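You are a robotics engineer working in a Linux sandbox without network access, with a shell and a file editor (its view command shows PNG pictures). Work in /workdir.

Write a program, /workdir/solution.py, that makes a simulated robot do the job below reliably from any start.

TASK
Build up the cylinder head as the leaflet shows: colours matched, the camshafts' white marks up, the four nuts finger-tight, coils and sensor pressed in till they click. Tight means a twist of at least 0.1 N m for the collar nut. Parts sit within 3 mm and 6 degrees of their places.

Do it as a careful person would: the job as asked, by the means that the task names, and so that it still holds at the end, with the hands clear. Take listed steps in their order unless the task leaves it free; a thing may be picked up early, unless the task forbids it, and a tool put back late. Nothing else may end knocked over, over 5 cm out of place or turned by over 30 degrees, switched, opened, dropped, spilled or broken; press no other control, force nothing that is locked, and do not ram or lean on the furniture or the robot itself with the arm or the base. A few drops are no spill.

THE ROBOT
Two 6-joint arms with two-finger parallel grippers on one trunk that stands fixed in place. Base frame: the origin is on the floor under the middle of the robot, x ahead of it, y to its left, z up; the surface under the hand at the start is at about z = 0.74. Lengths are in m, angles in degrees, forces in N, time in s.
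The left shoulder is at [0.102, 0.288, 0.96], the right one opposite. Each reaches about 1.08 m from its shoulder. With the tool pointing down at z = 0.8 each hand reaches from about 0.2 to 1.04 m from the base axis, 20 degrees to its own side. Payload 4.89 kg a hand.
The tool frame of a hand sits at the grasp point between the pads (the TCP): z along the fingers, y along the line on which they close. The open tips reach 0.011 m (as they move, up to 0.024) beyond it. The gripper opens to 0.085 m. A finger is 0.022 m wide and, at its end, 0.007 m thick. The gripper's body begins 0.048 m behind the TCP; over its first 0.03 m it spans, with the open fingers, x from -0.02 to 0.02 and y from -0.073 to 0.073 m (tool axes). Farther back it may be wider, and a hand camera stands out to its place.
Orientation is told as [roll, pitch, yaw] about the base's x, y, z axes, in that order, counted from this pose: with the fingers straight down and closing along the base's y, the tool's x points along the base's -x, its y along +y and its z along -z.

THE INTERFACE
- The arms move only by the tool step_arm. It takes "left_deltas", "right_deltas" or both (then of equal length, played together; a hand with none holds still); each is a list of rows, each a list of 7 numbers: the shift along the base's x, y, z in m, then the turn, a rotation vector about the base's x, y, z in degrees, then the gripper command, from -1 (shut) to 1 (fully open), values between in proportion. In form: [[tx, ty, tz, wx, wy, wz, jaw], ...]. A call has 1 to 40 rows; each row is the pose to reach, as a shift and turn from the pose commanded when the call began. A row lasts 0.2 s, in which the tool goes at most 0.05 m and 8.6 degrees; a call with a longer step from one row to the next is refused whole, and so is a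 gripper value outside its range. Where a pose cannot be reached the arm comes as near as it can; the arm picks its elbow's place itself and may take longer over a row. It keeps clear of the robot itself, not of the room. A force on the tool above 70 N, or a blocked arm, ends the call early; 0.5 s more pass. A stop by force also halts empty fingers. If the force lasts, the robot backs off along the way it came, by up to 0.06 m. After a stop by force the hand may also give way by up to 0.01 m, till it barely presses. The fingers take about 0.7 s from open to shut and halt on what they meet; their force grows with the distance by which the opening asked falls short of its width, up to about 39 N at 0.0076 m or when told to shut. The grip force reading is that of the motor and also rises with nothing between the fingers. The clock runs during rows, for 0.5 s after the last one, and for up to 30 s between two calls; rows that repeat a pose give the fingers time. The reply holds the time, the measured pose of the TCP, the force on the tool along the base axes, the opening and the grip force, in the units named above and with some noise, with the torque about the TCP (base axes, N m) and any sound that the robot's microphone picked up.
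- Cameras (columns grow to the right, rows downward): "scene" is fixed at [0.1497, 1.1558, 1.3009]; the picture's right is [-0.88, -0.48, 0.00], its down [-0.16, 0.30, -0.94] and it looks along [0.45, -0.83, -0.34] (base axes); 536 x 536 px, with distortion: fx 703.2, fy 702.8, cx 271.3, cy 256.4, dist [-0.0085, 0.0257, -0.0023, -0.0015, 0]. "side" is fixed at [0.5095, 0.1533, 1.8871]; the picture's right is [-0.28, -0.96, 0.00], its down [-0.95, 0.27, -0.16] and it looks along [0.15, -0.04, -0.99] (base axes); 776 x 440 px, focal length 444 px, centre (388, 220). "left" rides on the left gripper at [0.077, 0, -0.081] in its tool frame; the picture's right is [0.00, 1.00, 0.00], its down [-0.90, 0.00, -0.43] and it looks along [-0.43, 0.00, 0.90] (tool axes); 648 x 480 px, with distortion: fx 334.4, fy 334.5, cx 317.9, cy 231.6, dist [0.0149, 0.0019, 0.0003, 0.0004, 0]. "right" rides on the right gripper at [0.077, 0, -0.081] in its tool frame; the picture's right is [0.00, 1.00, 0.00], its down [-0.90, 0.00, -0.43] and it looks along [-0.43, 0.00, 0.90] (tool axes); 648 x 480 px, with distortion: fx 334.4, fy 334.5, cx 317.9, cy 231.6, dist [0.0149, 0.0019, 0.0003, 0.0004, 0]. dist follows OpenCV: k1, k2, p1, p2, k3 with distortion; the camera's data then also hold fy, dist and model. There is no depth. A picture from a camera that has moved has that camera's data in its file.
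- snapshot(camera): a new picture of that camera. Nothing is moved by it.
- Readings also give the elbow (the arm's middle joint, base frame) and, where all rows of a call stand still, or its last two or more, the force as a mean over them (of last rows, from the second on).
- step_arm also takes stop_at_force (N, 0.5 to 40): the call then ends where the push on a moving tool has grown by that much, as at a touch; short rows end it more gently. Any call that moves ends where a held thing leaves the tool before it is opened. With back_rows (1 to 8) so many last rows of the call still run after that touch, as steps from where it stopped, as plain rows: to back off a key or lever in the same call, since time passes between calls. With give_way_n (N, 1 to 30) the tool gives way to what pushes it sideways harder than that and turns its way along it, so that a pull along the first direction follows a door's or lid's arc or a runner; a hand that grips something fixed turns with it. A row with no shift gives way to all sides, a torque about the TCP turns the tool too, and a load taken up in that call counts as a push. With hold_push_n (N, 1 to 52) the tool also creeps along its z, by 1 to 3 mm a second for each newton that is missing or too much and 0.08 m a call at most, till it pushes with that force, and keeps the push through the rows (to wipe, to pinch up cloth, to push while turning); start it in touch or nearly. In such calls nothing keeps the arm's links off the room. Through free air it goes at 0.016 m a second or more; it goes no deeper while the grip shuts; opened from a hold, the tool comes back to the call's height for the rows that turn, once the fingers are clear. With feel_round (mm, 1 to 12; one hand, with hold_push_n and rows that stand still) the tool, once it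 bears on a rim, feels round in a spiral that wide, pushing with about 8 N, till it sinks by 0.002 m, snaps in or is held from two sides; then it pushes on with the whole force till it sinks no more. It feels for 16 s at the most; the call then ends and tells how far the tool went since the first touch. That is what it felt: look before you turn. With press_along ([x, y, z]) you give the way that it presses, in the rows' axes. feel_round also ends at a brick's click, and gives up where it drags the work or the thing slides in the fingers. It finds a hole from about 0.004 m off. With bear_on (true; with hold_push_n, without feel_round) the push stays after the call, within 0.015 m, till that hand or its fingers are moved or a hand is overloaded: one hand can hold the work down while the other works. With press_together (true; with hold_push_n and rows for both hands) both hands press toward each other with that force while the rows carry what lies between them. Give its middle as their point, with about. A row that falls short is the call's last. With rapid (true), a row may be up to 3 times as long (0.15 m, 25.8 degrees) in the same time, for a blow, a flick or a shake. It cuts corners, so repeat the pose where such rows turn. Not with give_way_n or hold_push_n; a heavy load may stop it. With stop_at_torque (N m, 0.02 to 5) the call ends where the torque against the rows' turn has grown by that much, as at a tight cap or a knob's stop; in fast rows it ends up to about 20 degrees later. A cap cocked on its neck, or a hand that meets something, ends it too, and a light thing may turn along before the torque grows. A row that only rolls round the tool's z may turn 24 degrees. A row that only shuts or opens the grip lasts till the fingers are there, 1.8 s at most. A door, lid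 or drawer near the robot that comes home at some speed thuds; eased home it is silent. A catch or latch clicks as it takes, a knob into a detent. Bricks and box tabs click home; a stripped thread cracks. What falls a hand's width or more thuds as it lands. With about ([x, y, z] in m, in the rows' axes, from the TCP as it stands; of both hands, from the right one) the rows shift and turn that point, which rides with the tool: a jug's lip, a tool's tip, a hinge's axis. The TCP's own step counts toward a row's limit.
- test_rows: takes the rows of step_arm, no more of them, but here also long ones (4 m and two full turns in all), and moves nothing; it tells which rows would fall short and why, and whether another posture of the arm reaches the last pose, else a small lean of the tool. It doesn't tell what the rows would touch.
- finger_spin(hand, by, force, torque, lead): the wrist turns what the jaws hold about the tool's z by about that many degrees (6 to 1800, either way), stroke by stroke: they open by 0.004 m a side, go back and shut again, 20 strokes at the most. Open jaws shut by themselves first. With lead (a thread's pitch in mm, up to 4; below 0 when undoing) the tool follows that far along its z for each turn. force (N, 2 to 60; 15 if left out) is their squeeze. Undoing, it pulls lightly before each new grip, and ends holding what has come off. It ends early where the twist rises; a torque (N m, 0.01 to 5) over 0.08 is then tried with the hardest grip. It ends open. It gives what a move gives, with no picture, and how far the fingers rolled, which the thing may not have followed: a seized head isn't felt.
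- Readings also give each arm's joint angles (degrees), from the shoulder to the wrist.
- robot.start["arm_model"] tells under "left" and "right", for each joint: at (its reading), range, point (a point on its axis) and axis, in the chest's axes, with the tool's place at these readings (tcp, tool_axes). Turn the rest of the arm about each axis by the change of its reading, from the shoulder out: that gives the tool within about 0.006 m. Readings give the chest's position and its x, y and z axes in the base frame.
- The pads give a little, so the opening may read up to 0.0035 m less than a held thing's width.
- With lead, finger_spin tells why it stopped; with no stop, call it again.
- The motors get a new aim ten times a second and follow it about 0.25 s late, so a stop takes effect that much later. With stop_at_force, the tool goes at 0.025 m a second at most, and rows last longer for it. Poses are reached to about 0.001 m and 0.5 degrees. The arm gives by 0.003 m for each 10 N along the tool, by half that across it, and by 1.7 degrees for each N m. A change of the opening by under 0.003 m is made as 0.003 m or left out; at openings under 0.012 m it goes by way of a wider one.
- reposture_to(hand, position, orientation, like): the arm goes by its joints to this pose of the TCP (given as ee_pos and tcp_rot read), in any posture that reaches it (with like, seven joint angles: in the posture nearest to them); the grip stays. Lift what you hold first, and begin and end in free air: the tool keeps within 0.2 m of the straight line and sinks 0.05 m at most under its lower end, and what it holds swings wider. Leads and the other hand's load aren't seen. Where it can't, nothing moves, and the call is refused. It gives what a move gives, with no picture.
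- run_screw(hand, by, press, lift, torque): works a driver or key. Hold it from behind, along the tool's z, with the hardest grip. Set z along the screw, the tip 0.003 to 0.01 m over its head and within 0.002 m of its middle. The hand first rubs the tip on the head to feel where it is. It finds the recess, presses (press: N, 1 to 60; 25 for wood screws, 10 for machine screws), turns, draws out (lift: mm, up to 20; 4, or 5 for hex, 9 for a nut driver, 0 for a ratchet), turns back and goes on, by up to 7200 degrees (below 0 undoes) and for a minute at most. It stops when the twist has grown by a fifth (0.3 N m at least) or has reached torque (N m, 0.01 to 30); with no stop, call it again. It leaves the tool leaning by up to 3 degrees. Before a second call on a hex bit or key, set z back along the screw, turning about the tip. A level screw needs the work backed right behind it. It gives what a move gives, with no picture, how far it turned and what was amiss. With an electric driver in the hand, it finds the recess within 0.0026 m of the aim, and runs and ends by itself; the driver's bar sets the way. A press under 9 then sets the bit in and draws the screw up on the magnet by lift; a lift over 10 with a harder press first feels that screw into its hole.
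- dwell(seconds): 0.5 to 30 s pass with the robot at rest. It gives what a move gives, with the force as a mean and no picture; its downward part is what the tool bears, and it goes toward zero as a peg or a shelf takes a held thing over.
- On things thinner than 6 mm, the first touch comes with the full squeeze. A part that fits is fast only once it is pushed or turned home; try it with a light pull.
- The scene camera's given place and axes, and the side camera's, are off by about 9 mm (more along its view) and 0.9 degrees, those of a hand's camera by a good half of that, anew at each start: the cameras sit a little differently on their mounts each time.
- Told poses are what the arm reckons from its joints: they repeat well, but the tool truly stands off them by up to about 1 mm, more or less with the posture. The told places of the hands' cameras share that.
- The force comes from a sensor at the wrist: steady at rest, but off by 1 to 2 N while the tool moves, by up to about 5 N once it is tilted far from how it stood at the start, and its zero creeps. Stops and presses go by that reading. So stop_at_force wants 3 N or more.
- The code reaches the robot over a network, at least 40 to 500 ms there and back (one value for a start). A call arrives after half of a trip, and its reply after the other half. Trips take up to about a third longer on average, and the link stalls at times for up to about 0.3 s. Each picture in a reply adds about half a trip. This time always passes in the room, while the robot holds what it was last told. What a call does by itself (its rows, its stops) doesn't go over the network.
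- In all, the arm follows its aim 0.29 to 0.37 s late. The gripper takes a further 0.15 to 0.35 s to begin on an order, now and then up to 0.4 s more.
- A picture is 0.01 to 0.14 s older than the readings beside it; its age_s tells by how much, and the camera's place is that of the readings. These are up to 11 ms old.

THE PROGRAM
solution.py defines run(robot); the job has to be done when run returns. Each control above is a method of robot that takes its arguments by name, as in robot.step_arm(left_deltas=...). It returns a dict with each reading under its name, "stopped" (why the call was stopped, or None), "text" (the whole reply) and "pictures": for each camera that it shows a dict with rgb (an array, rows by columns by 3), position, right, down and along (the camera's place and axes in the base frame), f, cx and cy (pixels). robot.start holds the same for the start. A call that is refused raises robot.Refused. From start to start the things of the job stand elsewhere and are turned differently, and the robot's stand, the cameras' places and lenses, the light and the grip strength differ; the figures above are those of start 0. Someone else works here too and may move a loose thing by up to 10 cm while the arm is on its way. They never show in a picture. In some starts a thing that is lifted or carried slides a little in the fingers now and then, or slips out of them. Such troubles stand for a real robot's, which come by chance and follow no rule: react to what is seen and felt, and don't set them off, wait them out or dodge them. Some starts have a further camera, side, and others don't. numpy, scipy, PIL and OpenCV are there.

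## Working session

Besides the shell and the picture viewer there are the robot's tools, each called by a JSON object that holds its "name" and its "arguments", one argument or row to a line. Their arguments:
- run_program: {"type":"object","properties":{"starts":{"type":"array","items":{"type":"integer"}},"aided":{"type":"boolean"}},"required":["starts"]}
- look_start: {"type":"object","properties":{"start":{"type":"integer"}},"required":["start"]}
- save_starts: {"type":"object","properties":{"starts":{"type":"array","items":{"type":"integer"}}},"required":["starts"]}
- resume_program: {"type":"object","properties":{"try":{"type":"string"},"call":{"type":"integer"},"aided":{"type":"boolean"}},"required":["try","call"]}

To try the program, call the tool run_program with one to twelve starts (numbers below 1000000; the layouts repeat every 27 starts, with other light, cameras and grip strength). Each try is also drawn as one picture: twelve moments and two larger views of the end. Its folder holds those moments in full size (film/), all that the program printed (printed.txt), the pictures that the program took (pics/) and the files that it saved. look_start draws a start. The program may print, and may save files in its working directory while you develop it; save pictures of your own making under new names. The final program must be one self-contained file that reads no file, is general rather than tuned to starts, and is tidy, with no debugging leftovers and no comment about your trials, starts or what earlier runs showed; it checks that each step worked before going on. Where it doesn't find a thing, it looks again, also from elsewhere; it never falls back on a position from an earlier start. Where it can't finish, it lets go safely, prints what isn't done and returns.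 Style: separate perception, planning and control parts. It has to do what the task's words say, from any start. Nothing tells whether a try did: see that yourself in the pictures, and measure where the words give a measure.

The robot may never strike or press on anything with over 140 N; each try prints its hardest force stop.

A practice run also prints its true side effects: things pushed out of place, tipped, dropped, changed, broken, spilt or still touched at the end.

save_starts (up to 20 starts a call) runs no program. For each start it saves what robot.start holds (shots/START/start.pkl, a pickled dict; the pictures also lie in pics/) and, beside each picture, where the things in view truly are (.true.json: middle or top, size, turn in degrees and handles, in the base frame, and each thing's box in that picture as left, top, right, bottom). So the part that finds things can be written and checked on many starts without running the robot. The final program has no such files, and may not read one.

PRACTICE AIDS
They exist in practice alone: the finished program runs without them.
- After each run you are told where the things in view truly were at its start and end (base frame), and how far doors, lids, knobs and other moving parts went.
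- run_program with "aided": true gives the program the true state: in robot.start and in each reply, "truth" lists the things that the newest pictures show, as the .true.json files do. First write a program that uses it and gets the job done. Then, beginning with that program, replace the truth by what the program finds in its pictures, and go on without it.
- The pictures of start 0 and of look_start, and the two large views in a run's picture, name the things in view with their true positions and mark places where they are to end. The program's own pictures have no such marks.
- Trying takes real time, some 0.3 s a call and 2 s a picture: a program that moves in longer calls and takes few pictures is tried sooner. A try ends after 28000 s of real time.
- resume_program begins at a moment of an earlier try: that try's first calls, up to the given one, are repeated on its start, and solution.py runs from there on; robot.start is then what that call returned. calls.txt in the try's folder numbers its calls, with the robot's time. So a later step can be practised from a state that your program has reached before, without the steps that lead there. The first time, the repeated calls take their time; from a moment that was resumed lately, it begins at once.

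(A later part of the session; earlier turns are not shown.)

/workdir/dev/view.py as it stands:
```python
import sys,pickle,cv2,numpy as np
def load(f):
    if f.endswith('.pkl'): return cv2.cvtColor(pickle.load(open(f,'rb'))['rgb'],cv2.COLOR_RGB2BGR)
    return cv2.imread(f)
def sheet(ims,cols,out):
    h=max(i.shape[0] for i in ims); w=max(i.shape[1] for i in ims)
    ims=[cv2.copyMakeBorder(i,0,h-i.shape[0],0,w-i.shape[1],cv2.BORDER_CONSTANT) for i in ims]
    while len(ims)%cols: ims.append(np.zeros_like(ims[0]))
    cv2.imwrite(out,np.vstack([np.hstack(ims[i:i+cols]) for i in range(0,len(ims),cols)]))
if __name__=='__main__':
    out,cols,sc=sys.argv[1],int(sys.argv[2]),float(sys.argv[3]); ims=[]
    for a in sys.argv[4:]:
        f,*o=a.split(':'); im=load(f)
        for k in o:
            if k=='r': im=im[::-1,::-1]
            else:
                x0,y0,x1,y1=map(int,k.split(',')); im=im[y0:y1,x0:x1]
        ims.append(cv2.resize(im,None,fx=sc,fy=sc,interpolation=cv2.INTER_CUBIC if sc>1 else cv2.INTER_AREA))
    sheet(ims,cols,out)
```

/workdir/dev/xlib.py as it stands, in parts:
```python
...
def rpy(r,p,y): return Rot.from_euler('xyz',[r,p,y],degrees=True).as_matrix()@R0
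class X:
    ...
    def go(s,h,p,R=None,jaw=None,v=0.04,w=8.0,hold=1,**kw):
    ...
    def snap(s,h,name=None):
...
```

View /workdir/pics/a.png

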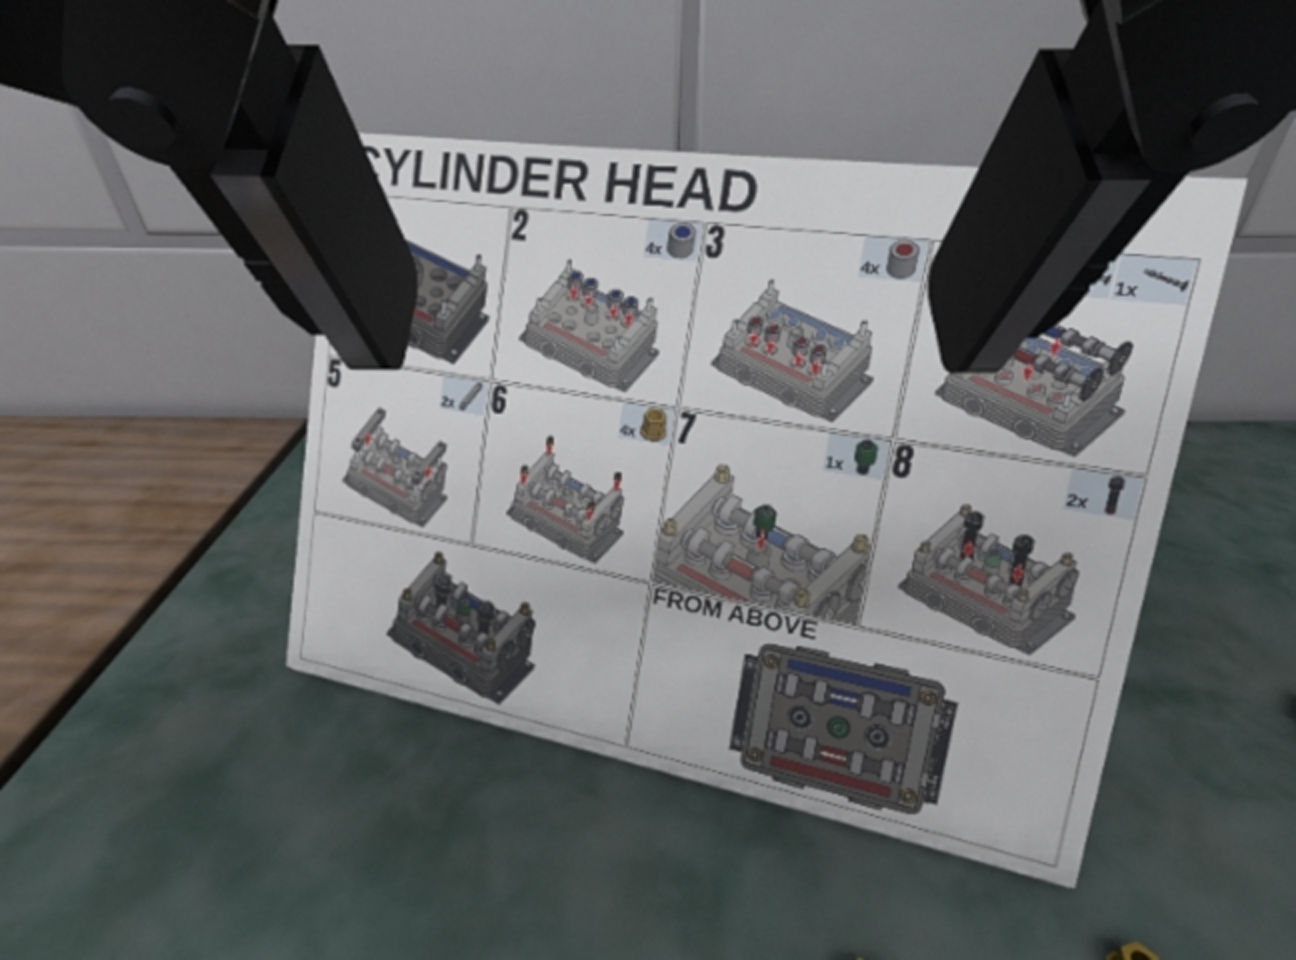

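View /workdir/pics/b.png

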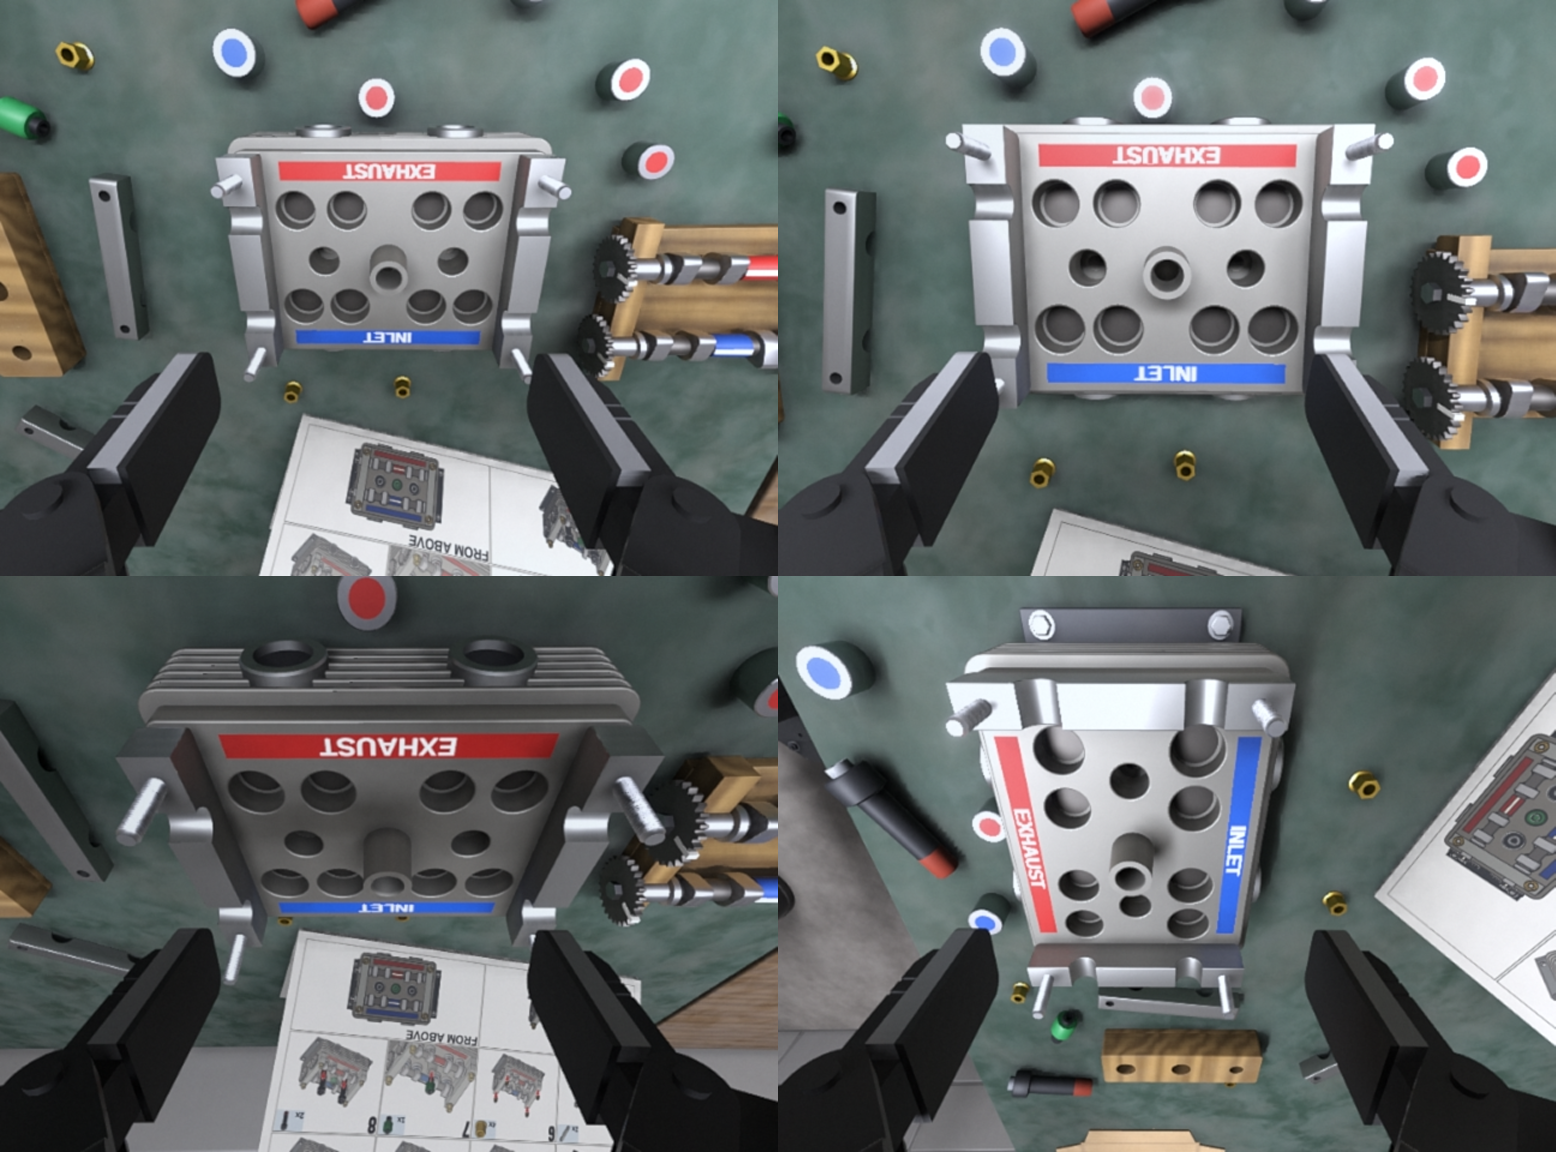

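```bash
cd /workdir; R=runs/003_start0; python3 dev/view.py pics/b.png 2 1.2 $R/cam0.pkl $R/cam2.pkl $R/coil0.pkl $R/block0.pkl
```

```text
(no output)
```

View /workdir/pics/b.png

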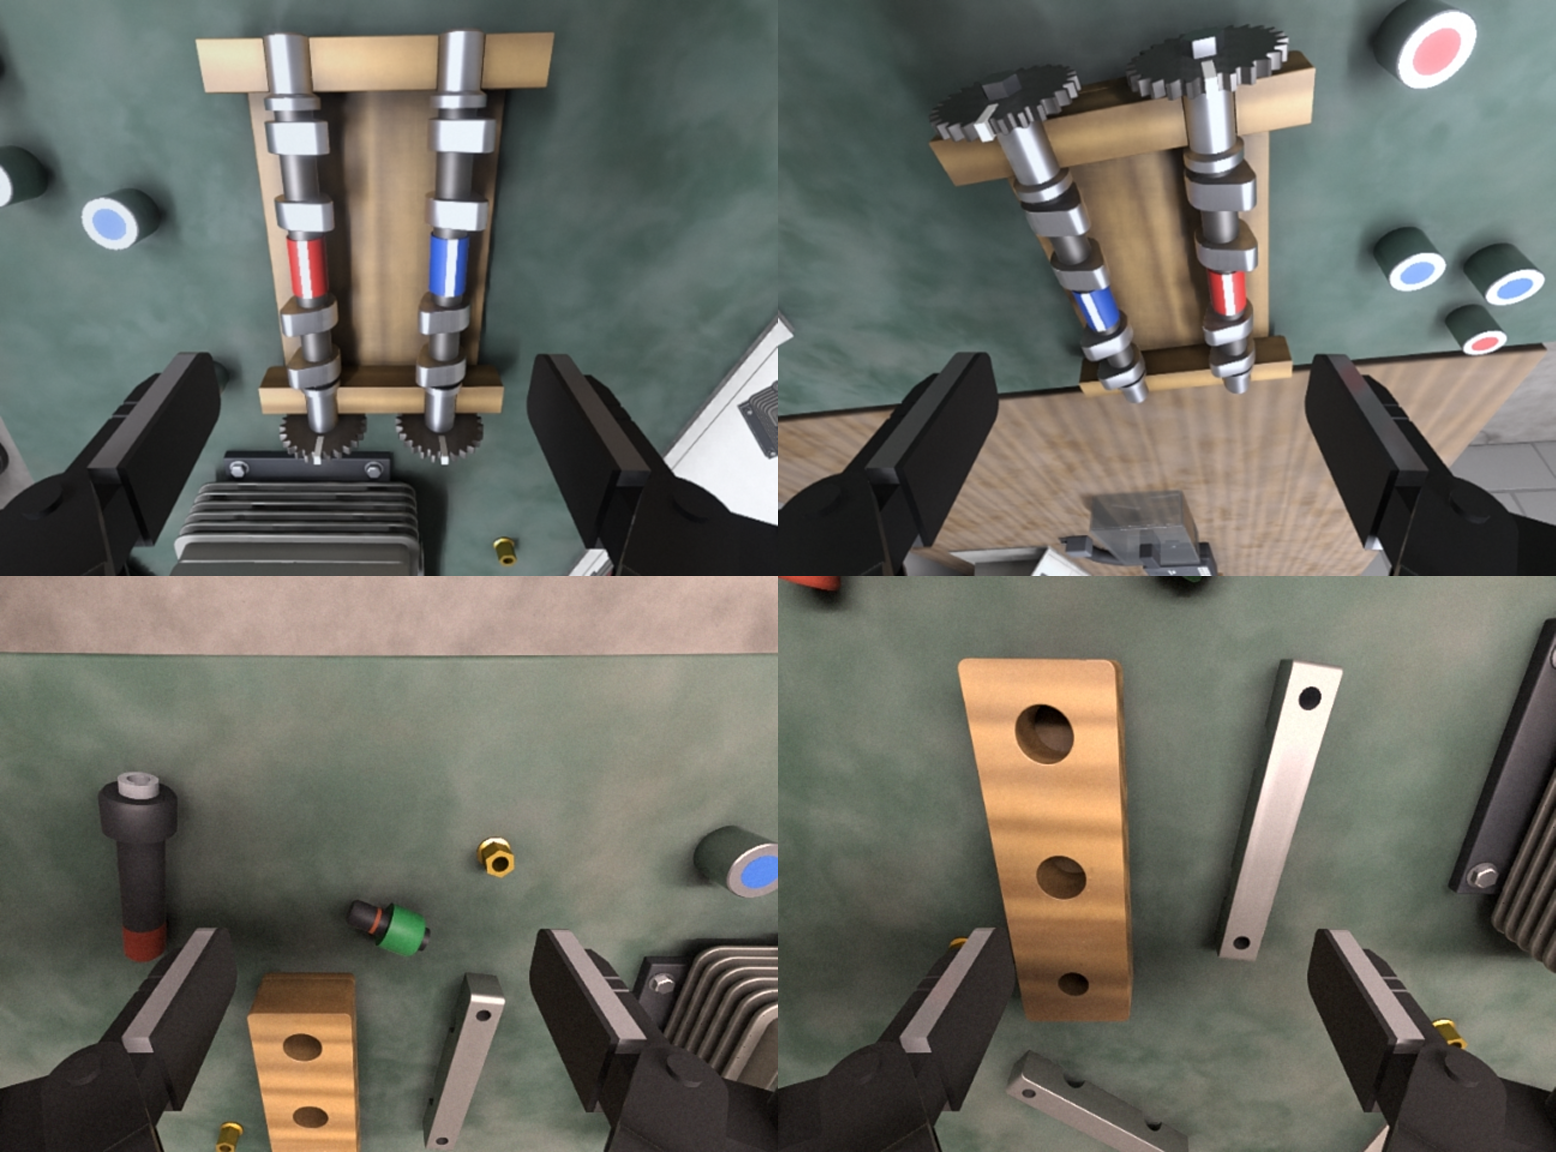

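```bash
cd /workdir
mkdir -p src; cat > src/10_geometry.py <<'E'
import numpy as np
import cv2
from scipy.spatial.transform import Rotation

# ======================================================================================
# GEOMETRY: poses are 4 x 4 matrices, lengths are in m and angles in degrees
# ======================================================================================

MM = 0.001
EX, EY, EZ = np.eye(3)
TOOL_DOWN = np.diag([-1.0, 1.0, -1.0])


def unit(v):
    v = np.asarray(v, float)
    return v / np.maximum(np.linalg.norm(v, axis=-1, keepdims=True), 1e-12)


def dot(a, b):
    return np.sum(a * b, axis=-1)


def wrap(angle):
    return (angle + 180.0) % 360.0 - 180.0


def turn(axis, angle):
    """Rotation matrix (or matrices) about an axis."""
    return Rotation.from_rotvec(np.asarray(angle, float)[..., None] * unit(axis), degrees=True).as_matrix()


def turn_vector(R):
    return Rotation.from_matrix(R).as_rotvec(degrees=True)


def swing(a, b):
    """The shortest rotation that takes direction a to direction b."""
    axis = np.cross(a, b)
    if np.linalg.norm(axis) < 1e-9:
        axis = np.cross(a, EX if abs(a[0]) < 0.9 else EY)
    return turn(axis, angle_between(a, b))


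def angle_between(a, b):
    return np.degrees(np.arccos(np.clip(dot(unit(a), unit(b)), -1.0, 1.0)))


def signed_angle(a, b, axis):
    return np.degrees(np.arctan2(dot(np.cross(a, b), axis), dot(a, b) - dot(a, axis) * dot(b, axis)))


def heading(v):
    return np.degrees(np.arctan2(v[..., 1], v[..., 0]))


def pose(p=(0.0, 0.0, 0.0), R=np.eye(3)):
    p, R = np.asarray(p, float), np.asarray(R, float)
    T = np.zeros(np.broadcast_shapes(p.shape[:-1], R.shape[:-2]) + (4, 4))
    T[..., :3, :3], T[..., :3, 3], T[..., 3, 3] = R, p, 1.0
    return T


def inverse(T):
    R = np.swapaxes(T[..., :3, :3], -1, -2)
    return pose(-np.einsum("...ij,...j->...i", R, T[..., :3, 3]), R)


def place(T, points):
    """Points given in the frame T, told in the frame in which T is given."""
    points = np.asarray(points, float)
    if T.ndim == 2:
        return points @ T[:3, :3].T + T[:3, 3]
    return points @ np.swapaxes(T[..., :3, :3], -1, -2) + T[..., None, :3, 3]


def shifted(T, shift):
    T = T.copy()
    T[..., :3, 3] += shift
    return T


def small_move(x):
    """Pose of a shift in mm and a rotation vector in degrees."""
    return pose(np.asarray(x[:3]) * MM, cv2.Rodrigues(np.radians(np.asarray(x[3:6], float)))[0])


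def apart(A, B):
    """Distance and angle between two poses."""
    return np.linalg.norm(A[:3, 3] - B[:3, 3]), np.linalg.norm(turn_vector(A[:3, :3] @ B[:3, :3].T))


E
cat > src/50_kinematics.py <<'E'
class Kinematics:
    """Closed-form inverse kinematics of one arm, with the elbow up."""

    JOINTS = [0, 1, 3, 4, 5, 6]

    def __init__(self, start, side):
        model = start["arm_model"][side]
        chest = pose(start["chest position"], np.array(start["chest axes"]).T)
        points = place(chest, np.array(model["point"])[self.JOINTS])
        axes = np.array(model["axis"])[self.JOINTS] @ chest[:3, :3].T
        tool = chest @ pose(model["tcp"], np.array(model["tool_axes"]).T)
        across, along_tool = axes[1], tool[:3, 2]
        flat = points - np.outer(points @ across, across)
        self.shoulder = points[0]
        self.limits = np.array(model["range"])[self.JOINTS]
        self.upper = np.linalg.norm(flat[2] - flat[1])
        self.fore = np.linalg.norm(flat[3] - flat[2])
        self.tool_length = (tool[:3, 3] - points[4]) @ along_tool
        wrist = tool[:3, 3] - self.tool_length * along_tool
        self.offset = (wrist - self.shoulder) @ across
        self.wrist_link = np.linalg.norm(wrist - points[4])
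        self.branch = np.sign(np.cross(along_tool, across) @ (wrist - points[4]))
        self.signs = np.sign([axes[0][2], 1.0, axes[2] @ across, axes[3] @ across,
                              axes[4] @ (wrist - points[4]), axes[5] @ along_tool])
        self.zero = np.array(model["at"])[self.JOINTS] - self.signs * self._angles(tool)[0]

    def _angles(self, T):
        along_tool = T[..., :3, 2]
        wrist = T[..., :3, 3] - self.tool_length * along_tool
        out = wrist - self.shoulder
        radius = np.maximum(np.hypot(out[..., 0], out[..., 1]), abs(self.offset) + MM)
        azimuth = np.arctan2(out[..., 1], out[..., 0]) - np.arcsin(self.offset / radius)
        ahead = np.stack([np.cos(azimuth), np.sin(azimuth), 0 * azimuth], -1)
        across = np.cross(EZ, ahead)
        link = self.branch * unit(np.cross(along_tool, across))
        end = out - self.wrist_link * link
        x, z = dot(end, ahead), end[..., 2]
        span = np.hypot(x, z)
        bend = np.arccos(np.clip((span ** 2 - self.upper ** 2 - self.fore ** 2) / (2 * self.upper * self.fore), -1, 1))
        upper = np.arctan2(x, z) - np.arctan2(self.fore * np.sin(bend), self.upper + self.fore * np.cos(bend))
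        link_pitch = np.arctan2(-link[..., 2], dot(link, ahead)) + np.pi / 2
        angles = np.stack([np.degrees(azimuth), np.degrees(upper), np.degrees(bend), np.degrees(link_pitch - upper - bend),
                           signed_angle(across, along_tool, link), signed_angle(link, T[..., :3, 0], along_tool)], -1)
        elbow = self.shoulder + self.upper * (np.sin(upper)[..., None] * ahead + np.cos(upper)[..., None] * EZ)
        fore_end = self.shoulder + x[..., None] * ahead + z[..., None] * EZ
        return angles, self.upper + self.fore - span, np.stack([elbow, fore_end, self.shoulder + end, wrist], -2)

    def solve(self, T):
        """Joint angles, the reach to spare, and the points elbow, forearm's end, first and second wrist."""
        angles, spare, points = self._angles(T)
        joints = self.zero + self.signs * angles
        joints[..., 5] = wrap(joints[..., 5])
        return joints, spare, points


E
cat > dev/t_kin.py <<'E'
exec(open('src/10_geometry.py').read()+open('src/50_kinematics.py').read())
import pickle
s0=pickle.load(open('shots/0/start.pkl','rb'))
np.set_printoptions(precision=3,suppress=True,linewidth=200)
for side in('left','right'):
    k=Kinematics(s0,side); print(vars(k))
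    for i in (1,5,10,17):
        s=pickle.load(open(f'shots/{i}/start.pkl','rb'))
        T=pose(s[side+'_ee_pos'],Rotation.from_euler('xyz',s[side+'_tcp_rot'],degrees=True).as_matrix()@TOOL_DOWN)
        print(k.solve(T)[:2],s[side+'_joint angles'])
k=Kinematics(s0,'left')
print(k.solve(pose([0.7838, 0.0201, 0.9395],turn(EY,16.5)@TOOL_DOWN)))
import json,glob
for side in('left','right'): pass
ks={h:Kinematics(s0,h) for h in('left','right')}
for i in range(27):
    th={}
    for f in glob.glob(f'shots/{i}/pics/*.true.json'):
        for t in json.load(open(f))['things']: th[(t['name'],tuple(t['centre']))]=t
    o=[]
    for (n,c),t in th.items():
        sp=max(ks[h].solve(pose(c,TOOL_DOWN))[1] for h in ks)
        if sp<0.01: o.append((n[-6:],c[:2],round(sp,3)))
    print(i,o)
E
python3 dev/t_kin.py | sed 's/np.float64//g'
```

```text
{'shoulder': array([0.06, 0.42, 0.96]), 'limits': array([[-170.,  170.],
       [ -95.,  112.],
       [   2.,  164.],
       [ -66.,  273.],
       [-170.,  170.],
       [-175.,  175.]]), 'upper': (0.4249773266546359), 'fore': (0.3919222702474622), 'tool_length': (0.2421184900087396), 'offset': (-0.134007658836893), 'wrist_link': (0.10007346817208812), 'branch': (1.0), 'signs': array([-1.,  1.,  1., -1.,  1., -1.]), 'zero': array([  -0.012,   -0.009,    0.015,   90.012,  179.999, -180.006])}
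(array([ 0.688, -1.25 , 92.567, 91.322, 89.999,  0.693]), (0.25176111388697)) [0.7, -1.3, 0.0, 92.6, 91.3, 90.0, 0.7]
(array([ 9.719,  0.046, 93.29 , 93.341, 89.999,  9.724]), (0.25548967977857995)) [9.7, 0.0, 0.0, 93.3, 93.4, 90.0, 9.7]
(array([30.032, 22.93 , 73.84 , 96.775, 89.999, 30.038]), (0.1634405443290744)) [30.1, 22.9, 0.0, 73.8, 96.8, 90.0, 30.1]
(array([26.361, 18.609, 78.377, 96.991, 89.999, 26.367]), (0.18332814355012872)) [26.4, 18.6, 0.0, 78.4, 97.0, 90.0, 26.3]
{'shoulder': array([ 0.06, -0.42,  0.96]), 'limits': array([[-170.,  170.],
       [ -95.,  112.],
       [   2.,  164.],
       [ -66.,  273.],
       [-170.,  170.],
       [-175.,  175.]]), 'upper': (0.42496847440843183), 'fore': (0.39204924536710717), 'tool_length': (0.24205775000231022), 'offset': (0.1340374316559445), 'wrist_link': (0.10002932425475103), 'branch': (1.0), 'signs': array([ 1.,  1.,  1., -1., -1.,  1.]), 'zero': array([  0.014,   0.009,  -0.004,  90.002,   0.003, 180.001])}
(array([13.721,  4.112, 86.89 , 90.999, 90.003, 13.708]), (0.22342346489052267)) [13.7, 4.1, 0.0, 86.9, 91.0, 90.0, 13.7]
(array([-1.121, 16.217, 82.994, 99.208, 90.003, -1.134]), (0.20470935763570497)) [-1.1, 16.2, 0.0, 83.1, 99.2, 90.0, -1.1]
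(array([-73.845, -11.216, 107.075,  95.855,  90.003, -73.958]), (0.3307663655704678)) [-73.9, -11.2, 0.0, 107.1, 95.9, 90.0, -74.0]
(array([-30.27 , -12.46 , 105.949,  93.623,  90.039, -30.283]), (0.32435604979881444)) [-30.3, -12.5, 0.0, 106.0, 93.6, 90.1, -30.3]
(array([18.075, 73.   ,  0.015, 57.295, 84.941, 17.381]), (-0.00019366955659994023), array([[0.446, 0.294, 1.084],
       [0.803, 0.177, 1.199],
       [0.761, 0.05 , 1.199],
       [0.853, 0.02 , 1.172]]))
0 [('bridge', (1.009, -0.29), (-0.032)), ('ar nut', (0.925, 0.041), (-0.019)), ('ar nut', (0.932, -0.07), (-0.014))]
1 []
2 [('tappet', (1.057, 0.239), (-0.088))]
3 [('tappet', (0.962, 0.182), (-0.007)), ('bridge', (0.938, -0.138), (0.004))]
4 [('tappet', (0.922, -0.017), (-0.026)), ('tappet', (1.032, 0.171), (-0.078)), ('bridge', (1.018, -0.219), (-0.054))]
5 [('tappet', (0.964, 0.143), (-0.02))]
6 []
7 [('tappet', (0.975, 0.016), (-0.075)), ('tappet', (0.921, -0.02), (-0.024)), ('ar nut', (1.036, -0.433), (-0.051))]
8 [('tappet', (0.949, 0.107), (-0.017)), ('bridge', (0.945, -0.117), (-0.01)), ('ar nut', (0.923, 0.029), (-0.022))]
9 []
10 []
11 [('tappet', (0.9, 0.022), (-0.004))]
12 [('tappet', (0.911, -0.012), (-0.018)), ('tappet', (0.967, 0.049), (-0.055)), ('tappet', (0.936, -0.073), (-0.017)), ('tappet', (0.957, 0.189), (-0.0))]
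13 []
14 [('mshaft', (0.987, 0.24), (-0.019)), ('bridge', (0.927, -0.102), (0.002)), ('ar nut', (1.112, -0.323), (-0.132))]
15 [('tappet', (1.005, 0.338), (-0.023)), ('bridge', (0.951, 0.005), (-0.058))]
16 [('tappet', (0.952, 0.12), (-0.015))]
17 []
18 [('tappet', (0.904, -0.017), (-0.01))]
19 [('bridge', (0.971, -0.005), (-0.076))]
20 [('tappet', (0.947, -0.021), (-0.047)), ('mshaft', (0.976, 0.238), (-0.009)), ('bridge', (0.977, -0.193), (-0.019))]
21 [('tappet', (0.999, 0.161), (-0.049)), ('tappet', (1.001, 0.09), (-0.072)), ('tappet', (0.975, -0.037), (-0.067)), ('ar nut', (1.028, -0.361), (-0.044))]
22 []
23 [('tappet', (0.927, 0.094), (-0.0)), ('bridge', (0.947, -0.099), (-0.018))]
24 []
25 [('tappet', (0.996, 0.019), (-0.093)), ('mshaft', (1.006, 0.194), (-0.048)), ('ar nut', (0.963, -0.261), (0.009))]
26 []
```

```bash
cd /workdir; cat > dev/e2.py <<'E'
def run(robot):
    x=X(robot); ks={h:Kinematics(robot.start,h) for h in('left','right')}
    def view(h,target,dist,yaw,tilt,name):
        R=turn(EZ,yaw)@rpy(0,25.5-tilt,0)
        c=np.array(target)-R@np.array([-0.43,0,0.9])*dist; p=c-R@np.array([0.077,0,-0.081])
        q,sp,_=ks[h].solve(pose(p,R))
        if sp<0.005 or abs(q[5])>170: print('skip',name,sp,q); return
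        x.go(h,p,R,hold=2); x.snap(h,name)
    H=[0.78,0.015,0.81]
    x.go('right',[0.45,-0.45,1.1])
    for h in('left','right'):
        x.go(h,[0.7,0.015,1.05])
        sg=1 if h=='left' else -1
        for i,(d,yaw,t) in enumerate([(0.2,0,25),(0.22,0,45),(0.26,0,12),(0.2,-45,25),(0.22,-90,35),(0.2,-90,15),(0.22,-140,25),(0.22,-170,10),(0.24,-60,50),(0.24,0,25),(0.2,45,25),(0.22,90,25),(0.22,130,15),(0.24,60,45)]):
            view(h,H,d,yaw*sg,t,f'h_{h}_{i}')
        x.go(h,[0.7,0.015,1.05],rpy(0,0,0))
        if h=='left':
            for i,(t,d,yaw,ti) in enumerate([([0.82,0.305,0.77],0.2,0,25),([0.82,0.305,0.77],0.2,-90,15),([0.82,0.305,0.77],0.2,-45,35),([0.82,0.305,0.77],0.2,45,25),([0.82,0.305,0.77],0.2,90,25),([0.82,0.305,0.77],0.24,0,50)]):
                view(h,t,d,yaw,ti,f'c_{i}')
            x.go(h,[0.45,0.5,1.1],rpy(0,0,0))
    x.go('right',[0.62,-0.28,1.0])
    for i,(t,d,yaw,ti) in enumerate([([0.65,-0.29,0.75],0.17,0,25),([0.65,-0.29,0.75],0.17,60,25),([0.65,-0.29,0.75],0.17,120,25),([0.65,-0.29,0.75],0.18,0,45),([0.65,-0.29,0.75],0.17,-60,25),([0.65,-0.29,0.75],0.17,-120,10),
        ([0.79,-0.25,0.76],0.2,-90,25),([0.79,-0.25,0.76],0.2,0,25),([0.79,-0.25,0.76],0.2,90,25),([0.79,-0.25,0.76],0.22,60,45)]):
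        view('right',t,d,yaw,ti,f'p_{i}')
    # gripper seen by the other hand
    x.go('right',[0.5,-0.15,1.0],rpy(0,0,0))
    R=turn(EZ,-90)@rpy(0,25.5-90,0)
    x.go('left',np.array([0.5,0.2,1.08])-R@np.array([0.077,0,-0.081]),R,hold=2)
    for i,(yaw,jaw) in enumerate([(0,1),(90,1),(90,-0.1),(90,-1),(0,-1)]):
        x.go('right',[0.5,-0.15,1.0],rpy(0,0,yaw),jaw=jaw,hold=6); d=x.snap('left',f'g_{i}'); d['other']=x.pose('right'); pickle.dump(d,open(f'g_{i}.pkl','wb'))
        x.snap('right',f'f_{i}')
E
cat src/10_geometry.py src/50_kinematics.py dev/xlib.py dev/e2.py > solution.py
```

```text
(no output)
```

{"name": "run_program", "arguments": {
  "starts": [0]
}}

```text
start 0: the program ran to its end; ended at 159 s after 108 calls; force stops 0; side effects: none; picture: runs/004_start0/film.png
truly, at the start (base frame, m): red-dot tappet middle [0.651, 0.185, 0.752], turned 75.0 degrees; red-dot tappet middle [0.661, 0.016, 0.752], turned 11.0 degrees; red-dot tappet middle [0.622, 0.405, 0.752], turned 56.0 degrees; red-dot tappet middle [0.704, 0.218, 0.752], turned -57.0 degrees; red-band camshaft middle [0.783, 0.305, 0.771], turned -89.0 degrees; blue-dot tappet middle [0.682, 0.331, 0.752], turned 171.0 degrees; blue-dot tappet middle [0.593, 0.116, 0.752], turned -51.0 degrees; blue-dot tappet middle [0.635, -0.077, 0.752], turned -2.0 degrees; blue-dot tappet middle [0.626, 0.353, 0.752], turned -116.0 degrees; blue-band camshaft middle [0.855, 0.306, 0.771], turned -89.0 degrees; bearing bridge middle [0.79, -0.2, 0.75], turned -98.0 degrees; bearing bridge middle [1.009, -0.29, 0.75], turned 139.0 degrees; collar nut middle [0.636, -0.193, 0.747], turned -139.0 degrees; collar nut middle [0.925, 0.041, 0.747], turned -25.0 degrees; collar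 nut middle [0.932, -0.07, 0.747], turned -103.0 degrees; collar nut middle [0.87, -0.365, 0.747], turned -38.0 degrees
truly, at the end (base frame, m): red-dot tappet middle [0.651, 0.185, 0.752], turned 75.0 degrees; red-dot tappet middle [0.661, 0.016, 0.752], turned 11.0 degrees; red-dot tappet middle [0.622, 0.405, 0.752], turned 56.0 degrees; red-dot tappet middle [0.704, 0.218, 0.752], turned -57.0 degrees; red-band camshaft middle [0.783, 0.305, 0.771], turned -89.0 degrees; blue-dot tappet middle [0.682, 0.331, 0.752], turned 171.0 degrees; blue-dot tappet middle [0.593, 0.116, 0.752], turned -51.0 degrees; blue-dot tappet middle [0.635, -0.077, 0.752], turned -2.0 degrees; blue-dot tappet middle [0.626, 0.353, 0.752], turned -116.0 degrees; blue-band camshaft middle [0.855, 0.306, 0.771], turned -89.0 degrees; bearing bridge middle [0.79, -0.2, 0.75], turned -98.0 degrees; bearing bridge middle [1.009, -0.29, 0.75], turned 139.0 degrees; collar nut middle [0.636, -0.193, 0.747], turned -139.0 degrees; collar nut middle [0.925, 0.041, 0.747], turned -25.0 degrees; collar nut middle [0.932, -0.07, 0.747], turned -103.0 degrees; collar nut middle [0.87, -0.365, 0.747], turned -38.0 degrees
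8, -0.2859, 0.8219] [-0.1, 0.4, 120.0] F [-0.2, 0.2, 0.6] T [-0.01, -0.04, 0.0] w 0.0853 0.1 None [] t 114.3 1.14
snap p_2 0.64
go right [ 0.6226 -0.29    0.8262] -> [0.6219, -0.2903, 0.8262] [0.0, -19.3, 0.0] F [-0.8, -0.1, 0.7] T [0.04, -0.08, 0.02] w 0.0853 0.2 None [] t 118.8 1.74
snap p_3 0.7
go right [ 0.6523 -0.2939  0.822 ] -> [0.6529, -0.2937, 0.8221] [-0.3, 0.5, -60.0] F [-0.7, 0.8, 0.6] T [-0.1, -0.1, 0.0] w 0.0853 0.0 None [] t 121.7 1.11
snap p_4 0.57
go right [ 0.6385 -0.3099  0.8183] -> [0.6382, -0.3099, 0.8184] [0.2, 15.7, -120.1] F [-0.1, 1.1, -0.5] T [-0.1, -0.01, 0.0] w 0.0853 0.0 None [] t 124.5 1.22
snap p_5 0.56
go right [ 0.79   -0.2419  0.8591] -> [0.7896, -0.2415, 0.8595] [0.1, 0.3, -90.1] F [-0.1, 0.4, -0.1] T [-0.03, -0.02, 0.0] w 0.0853 0.1 None [] t 126.9 0.98
snap p_6 0.67
go right [ 0.7819 -0.25    0.8591] -> [0.7827, -0.2507, 0.8584] [0.0, 0.5, 0.3] F [0.1, 0.7, 0.0] T [-0.09, 0.01, 0.0] w 0.0853 0.0 None [] t 130.5 1.51
snap p_7 0.55
go right [ 0.79   -0.2581  0.8591] -> [0.7893, -0.2579, 0.8593] [0.1, 0.4, 89.8] F [-0.5, 0.5, 0.2] T [-0.06, -0.08, 0.0] w 0.0853 0.1 None [] t 134.2 1.48
snap p_8 0.67
go right [ 0.7622 -0.2982  0.8644] -> [0.7623, -0.2984, 0.8646] [-0.2, -19.5, 60.0] F [-0.1, 0.7, -0.6] T [-0.04, -0.03, -0.02] w 0.0853 0.1 None [] t 136.4 0.88
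snap p_9 0.53
go right [ 0.5  -0.15  1.  ] -> [0.5001, -0.15, 0.9996] [-0.1, 0.0, 0.0] F [0.0, 0.3, -0.1] T [-0.02, -0.01, 0.0] w 0.0853 0.1 None [] t 139.2 1.14
go left [0.5    0.0937 1.1146] -> [0.4998, 0.0938, 1.114] [0.2, -64.4, -90.1] F [-2.5, 1.0, -2.6] T [-0.46, -0.12, 0.36] w 0.0853 0.1 None [] t 143.1 1.61
go right [ 0.5  -0.15  1.  ] -> [0.4999, -0.1498, 0.9998] [-0.1, 0.1, 0.0] F [0.3, 0.5, 0.3] T [-0.06, 0.03, 0.0] w 0.0853 0.0 None [] t 145.2 1.0
snap g_0 0.53
snap f_0 0.52
go right [ 0.5  -0.15  1.  ] -> [0.4999, -0.1497, 1.0] [0.1, 0.0, 89.9] F [-0.4, 0.3, 0.4] T [-0.02, -0.07, -0.01] w 0.0853 0.1 None [] t 149.8 1.76
snap g_1 0.56
snap f_1 0.52
go right [ 0.5  -0.15  1.  ] -> [0.5003, -0.1504, 1.0] [0.1, 0.0, 89.9] F [0.1, 0.2, 0.3] T [-0.01, 0.01, 0.0] w 0.0385 0.0 None [] t 152.2 0.89
snap g_2 0.63
snap f_2 0.5
go right [ 0.5  -0.15  1.  ] -> [0.5003, -0.1503, 1.0] [0.1, 0.0, 89.9] F [0.1, -0.1, 0.3] T [0.03, 0.0, -0.01] w 0.0 31.3 None [] t 154.5 1.06
snap g_3 0.52
snap f_3 0.53
go right [ 0.5  -0.15  1.  ] -> [0.5001, -0.1497, 1.0] [-0.1, 0.0, 0.3] F [0.1, 0.8, -0.4] T [-0.09, 0.03, -0.01] w 0.0 31.1 None [] t 159.1 2.47
snap g_4 0.52
snap f_4 0.54
```

```bash
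cd /workdir; R=runs/004_start0; ls $R | tr '\n' ' '; grep skip $R/printed.txt | cut -c1-40; python3 dev/view.py pics/b.png 4 1.2 $R/g_0.pkl:170,60,480,420:r $R/g_1.pkl:170,60,480,420:r $R/g_2.pkl:170,60,480,420:r $R/g_3.pkl:170,60,480,420:r
```

```text
c_0.pkl c_1.pkl c_2.pkl c_3.pkl c_4.pkl c_5.pkl calls.txt f_0.pkl f_1.pkl f_2.pkl f_3.pkl f_4.pkl film film.png g_0.pkl g_1.pkl g_2.pkl g_3.pkl g_4.pkl h_left_0.pkl h_left_1.pkl h_left_10.pkl h_left_11.pkl h_left_12.pkl h_left_13.pkl h_left_3.pkl h_left_4.pkl h_left_5.pkl h_left_6.pkl h_left_7.pkl h_left_8.pkl h_left_9.pkl h_right_0.pkl h_right_1.pkl h_right_10.pkl h_right_11.pkl h_right_12.pkl h_right_13.pkl h_right_3.pkl h_right_4.pkl h_right_5.pkl h_right_6.pkl h_right_7.pkl h_right_8.pkl h_right_9.pkl p_0.pkl p_1.pkl p_2.pkl p_3.pkl p_4.pkl p_5.pkl p_6.pkl p_7.pkl p_8.pkl p_9.pkl pics printed.txt solution.py skip h_left_2 0.002949205604578231 [18.6
skip h_right_2 -0.010596509512110552 [ 2
```

View /workdir/pics/b.png

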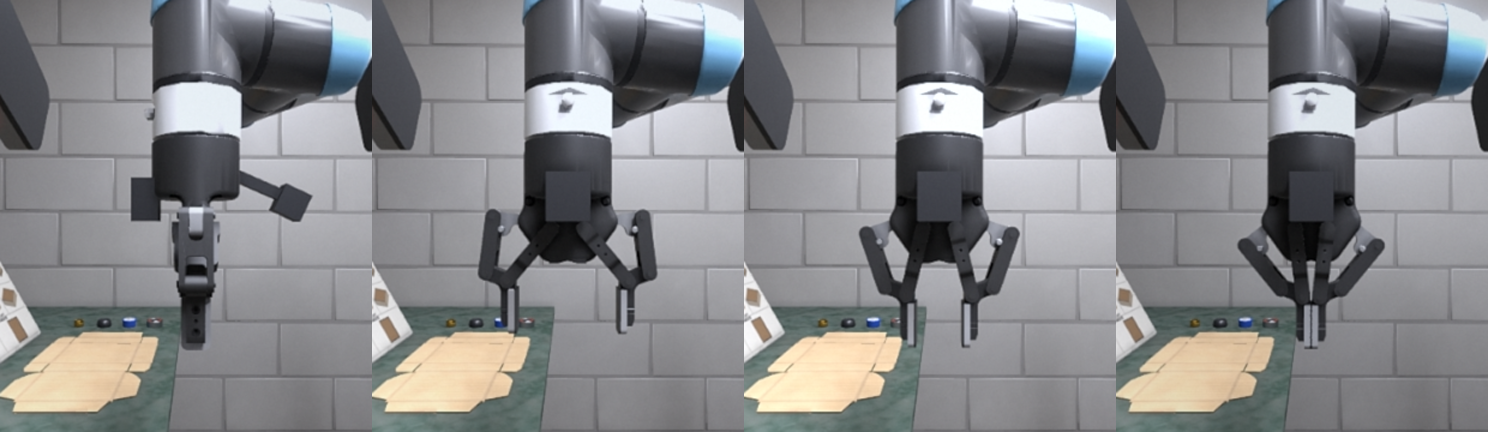

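```bash
cd /workdir; R=runs/004_start0; python3 dev/view.py pics/b.png 2 2.4 $R/h_left_0.pkl:100,60,420,290 $R/h_right_8.pkl:150,60,470,290 $R/h_left_4.pkl:160,0,480,230 $R/h_right_1.pkl:280,10,600,240
```

```text
(no output)
```

View /workdir/pics/b.png

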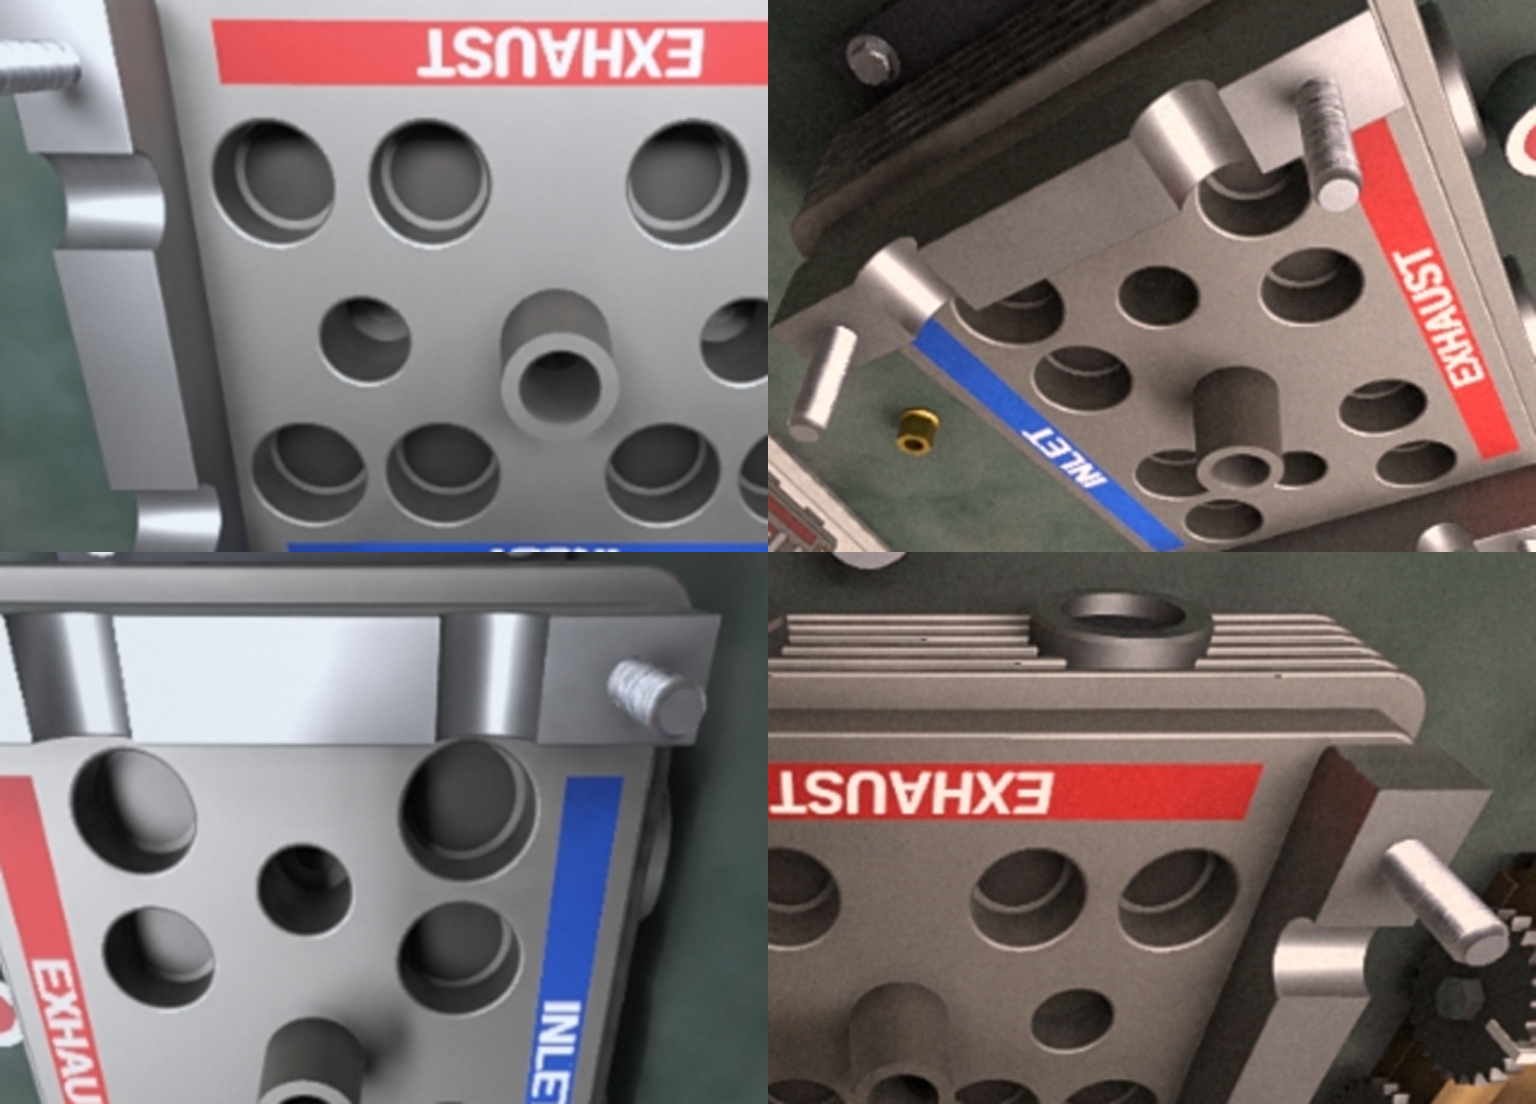

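```bash
cd /workdir; cat > dev/t_mount.py <<'E'
exec(open('src/10_geometry.py').read())
import pickle
np.set_printoptions(precision=4,suppress=True,linewidth=200)
for i in range(0,29,2):
    s=pickle.load(open(f'shots/{i}/start.pkl','rb'))
    o=[]
    for side in('left','right'):
        p=s['pictures'][side]
        T=pose(s[side+'_ee_pos'],Rotation.from_euler('xyz',s[side+'_tcp_rot'],degrees=True).as_matrix()@TOOL_DOWN)
        C=pose(p['position'],np.array([p['right'],p['down'],p['along']]).T)
        M=inverse(T)@C
        o+=[M[:3,3],M[:3,2]]
    print(i,*o,p['rgb'].shape,p['f'],p['cx'],p['cy'],p.get('dist',[0,0])[:2],p.get('model'))
E
python3 dev/t_mount.py
```

```text
0 [ 0.0773  0.0007 -0.0817] [-0.4318  0.0009  0.902 ] [ 0.0763 -0.0001 -0.0818] [-0.4318  0.0006  0.902 ] (480, 648, 3) 334.4 317.9 231.6 [0.0149 0.0019] radial
2 [ 0.0768  0.0002 -0.0817] [-0.4311  0.0007  0.9023] [ 0.0768 -0.0005 -0.0819] [-0.4301  0.0002  0.9028] (480, 648, 3) 334.4 317.9 231.6 [0.0149 0.0019] radial
4 [ 0.0765 -0.0004 -0.0817] [-0.4306 -0.0012  0.9026] [ 0.0772  0.0002 -0.0819] [-0.4313 -0.0005  0.9022] (480, 648, 3) 334.4 317.9 231.6 [0.0149 0.0019] radial
6 [ 0.0767  0.0004 -0.0818] [-0.4289 -0.0006  0.9034] [ 0.0766 -0.0007 -0.082 ] [-0.43   -0.0009  0.9028] (480, 648, 3) 334.4 317.9 231.6 [0.0149 0.0019] radial
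8 [ 0.0768 -0.0001 -0.0818] [-0.4301 -0.0006  0.9028] [ 0.0774  0.     -0.0819] [-0.431   0.0004  0.9024] (480, 648, 3) 334.4 317.9 231.6 [0.0149 0.0019] radial
10 [ 0.0773  0.0002 -0.0819] [-0.4316  0.0016  0.9021] [ 0.0763  0.0002 -0.082 ] [-0.432   0.0008  0.9019] (480, 648, 3) 334.4 317.9 231.6 [0.0149 0.0019] radial
12 [ 0.0774  0.     -0.0815] [-0.4308  0.0009  0.9024] [ 0.0766  0.0001 -0.0817] [-0.4312  0.002   0.9022] (480, 648, 3) 334.4 317.9 231.6 [0.0149 0.0019] radial
14 [ 0.0765  0.     -0.0817] [-0.4302  0.0003  0.9028] [ 0.0773 -0.0004 -0.0819] [-0.4313 -0.0006  0.9022] (480, 648, 3) 334.4 317.9 231.6 [0.0149 0.0019] radial
16 [ 0.0792  0.0002 -0.0806] [-0.4303 -0.0027  0.9027] [ 0.0766  0.0005 -0.0819] [-0.4309 -0.0023  0.9024] (480, 648, 3) 334.4 317.9 231.6 [0.0149 0.0019] radial
18 [ 0.0769  0.0003 -0.0815] [-0.4309  0.0008  0.9023] [ 0.0766 -0.0005 -0.0819] [-0.4313  0.0004  0.9023] (480, 648, 3) 334.4 317.9 231.6 [0.0149 0.0019] radial
20 [ 0.0769 -0.0006 -0.0817] [-0.4299  0.0004  0.9029] [ 0.0776  0.0004 -0.0818] [-0.4296  0.0004  0.903 ] (480, 648, 3) 334.4 317.9 231.6 [0.0149 0.0019] radial
22 [ 0.077  -0.0004 -0.0819] [-0.4312  0.0006  0.9023] [ 0.0775  0.0004 -0.0821] [-0.4302  0.0006  0.9027] (480, 648, 3) 334.4 317.9 231.6 [0.0149 0.0019] radial
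24 [ 0.0768  0.0006 -0.0815] [-0.4302 -0.0009  0.9028] [ 0.0766 -0.0009 -0.082 ] [-0.4292 -0.0002  0.9031] (480, 648, 3) 334.4 317.9 231.6 [0.0149 0.0019] radial
26 [ 0.0762  0.0002 -0.0819] [-0.4296  0.0007  0.903 ] [ 0.0774 -0.001  -0.0817] [-0.4301  0.0002  0.9029] (480, 648, 3) 334.4 317.9 231.6 [0.0149 0.0019] radial
28 [ 0.0772 -0.0003 -0.0816] [-0.4311  0.0011  0.9023] [ 0.0766  0.0005 -0.0819] [-0.4319 -0.0001  0.9019] (480, 648, 3) 334.4 317.9 231.6 [0.0149 0.0019] radial
```

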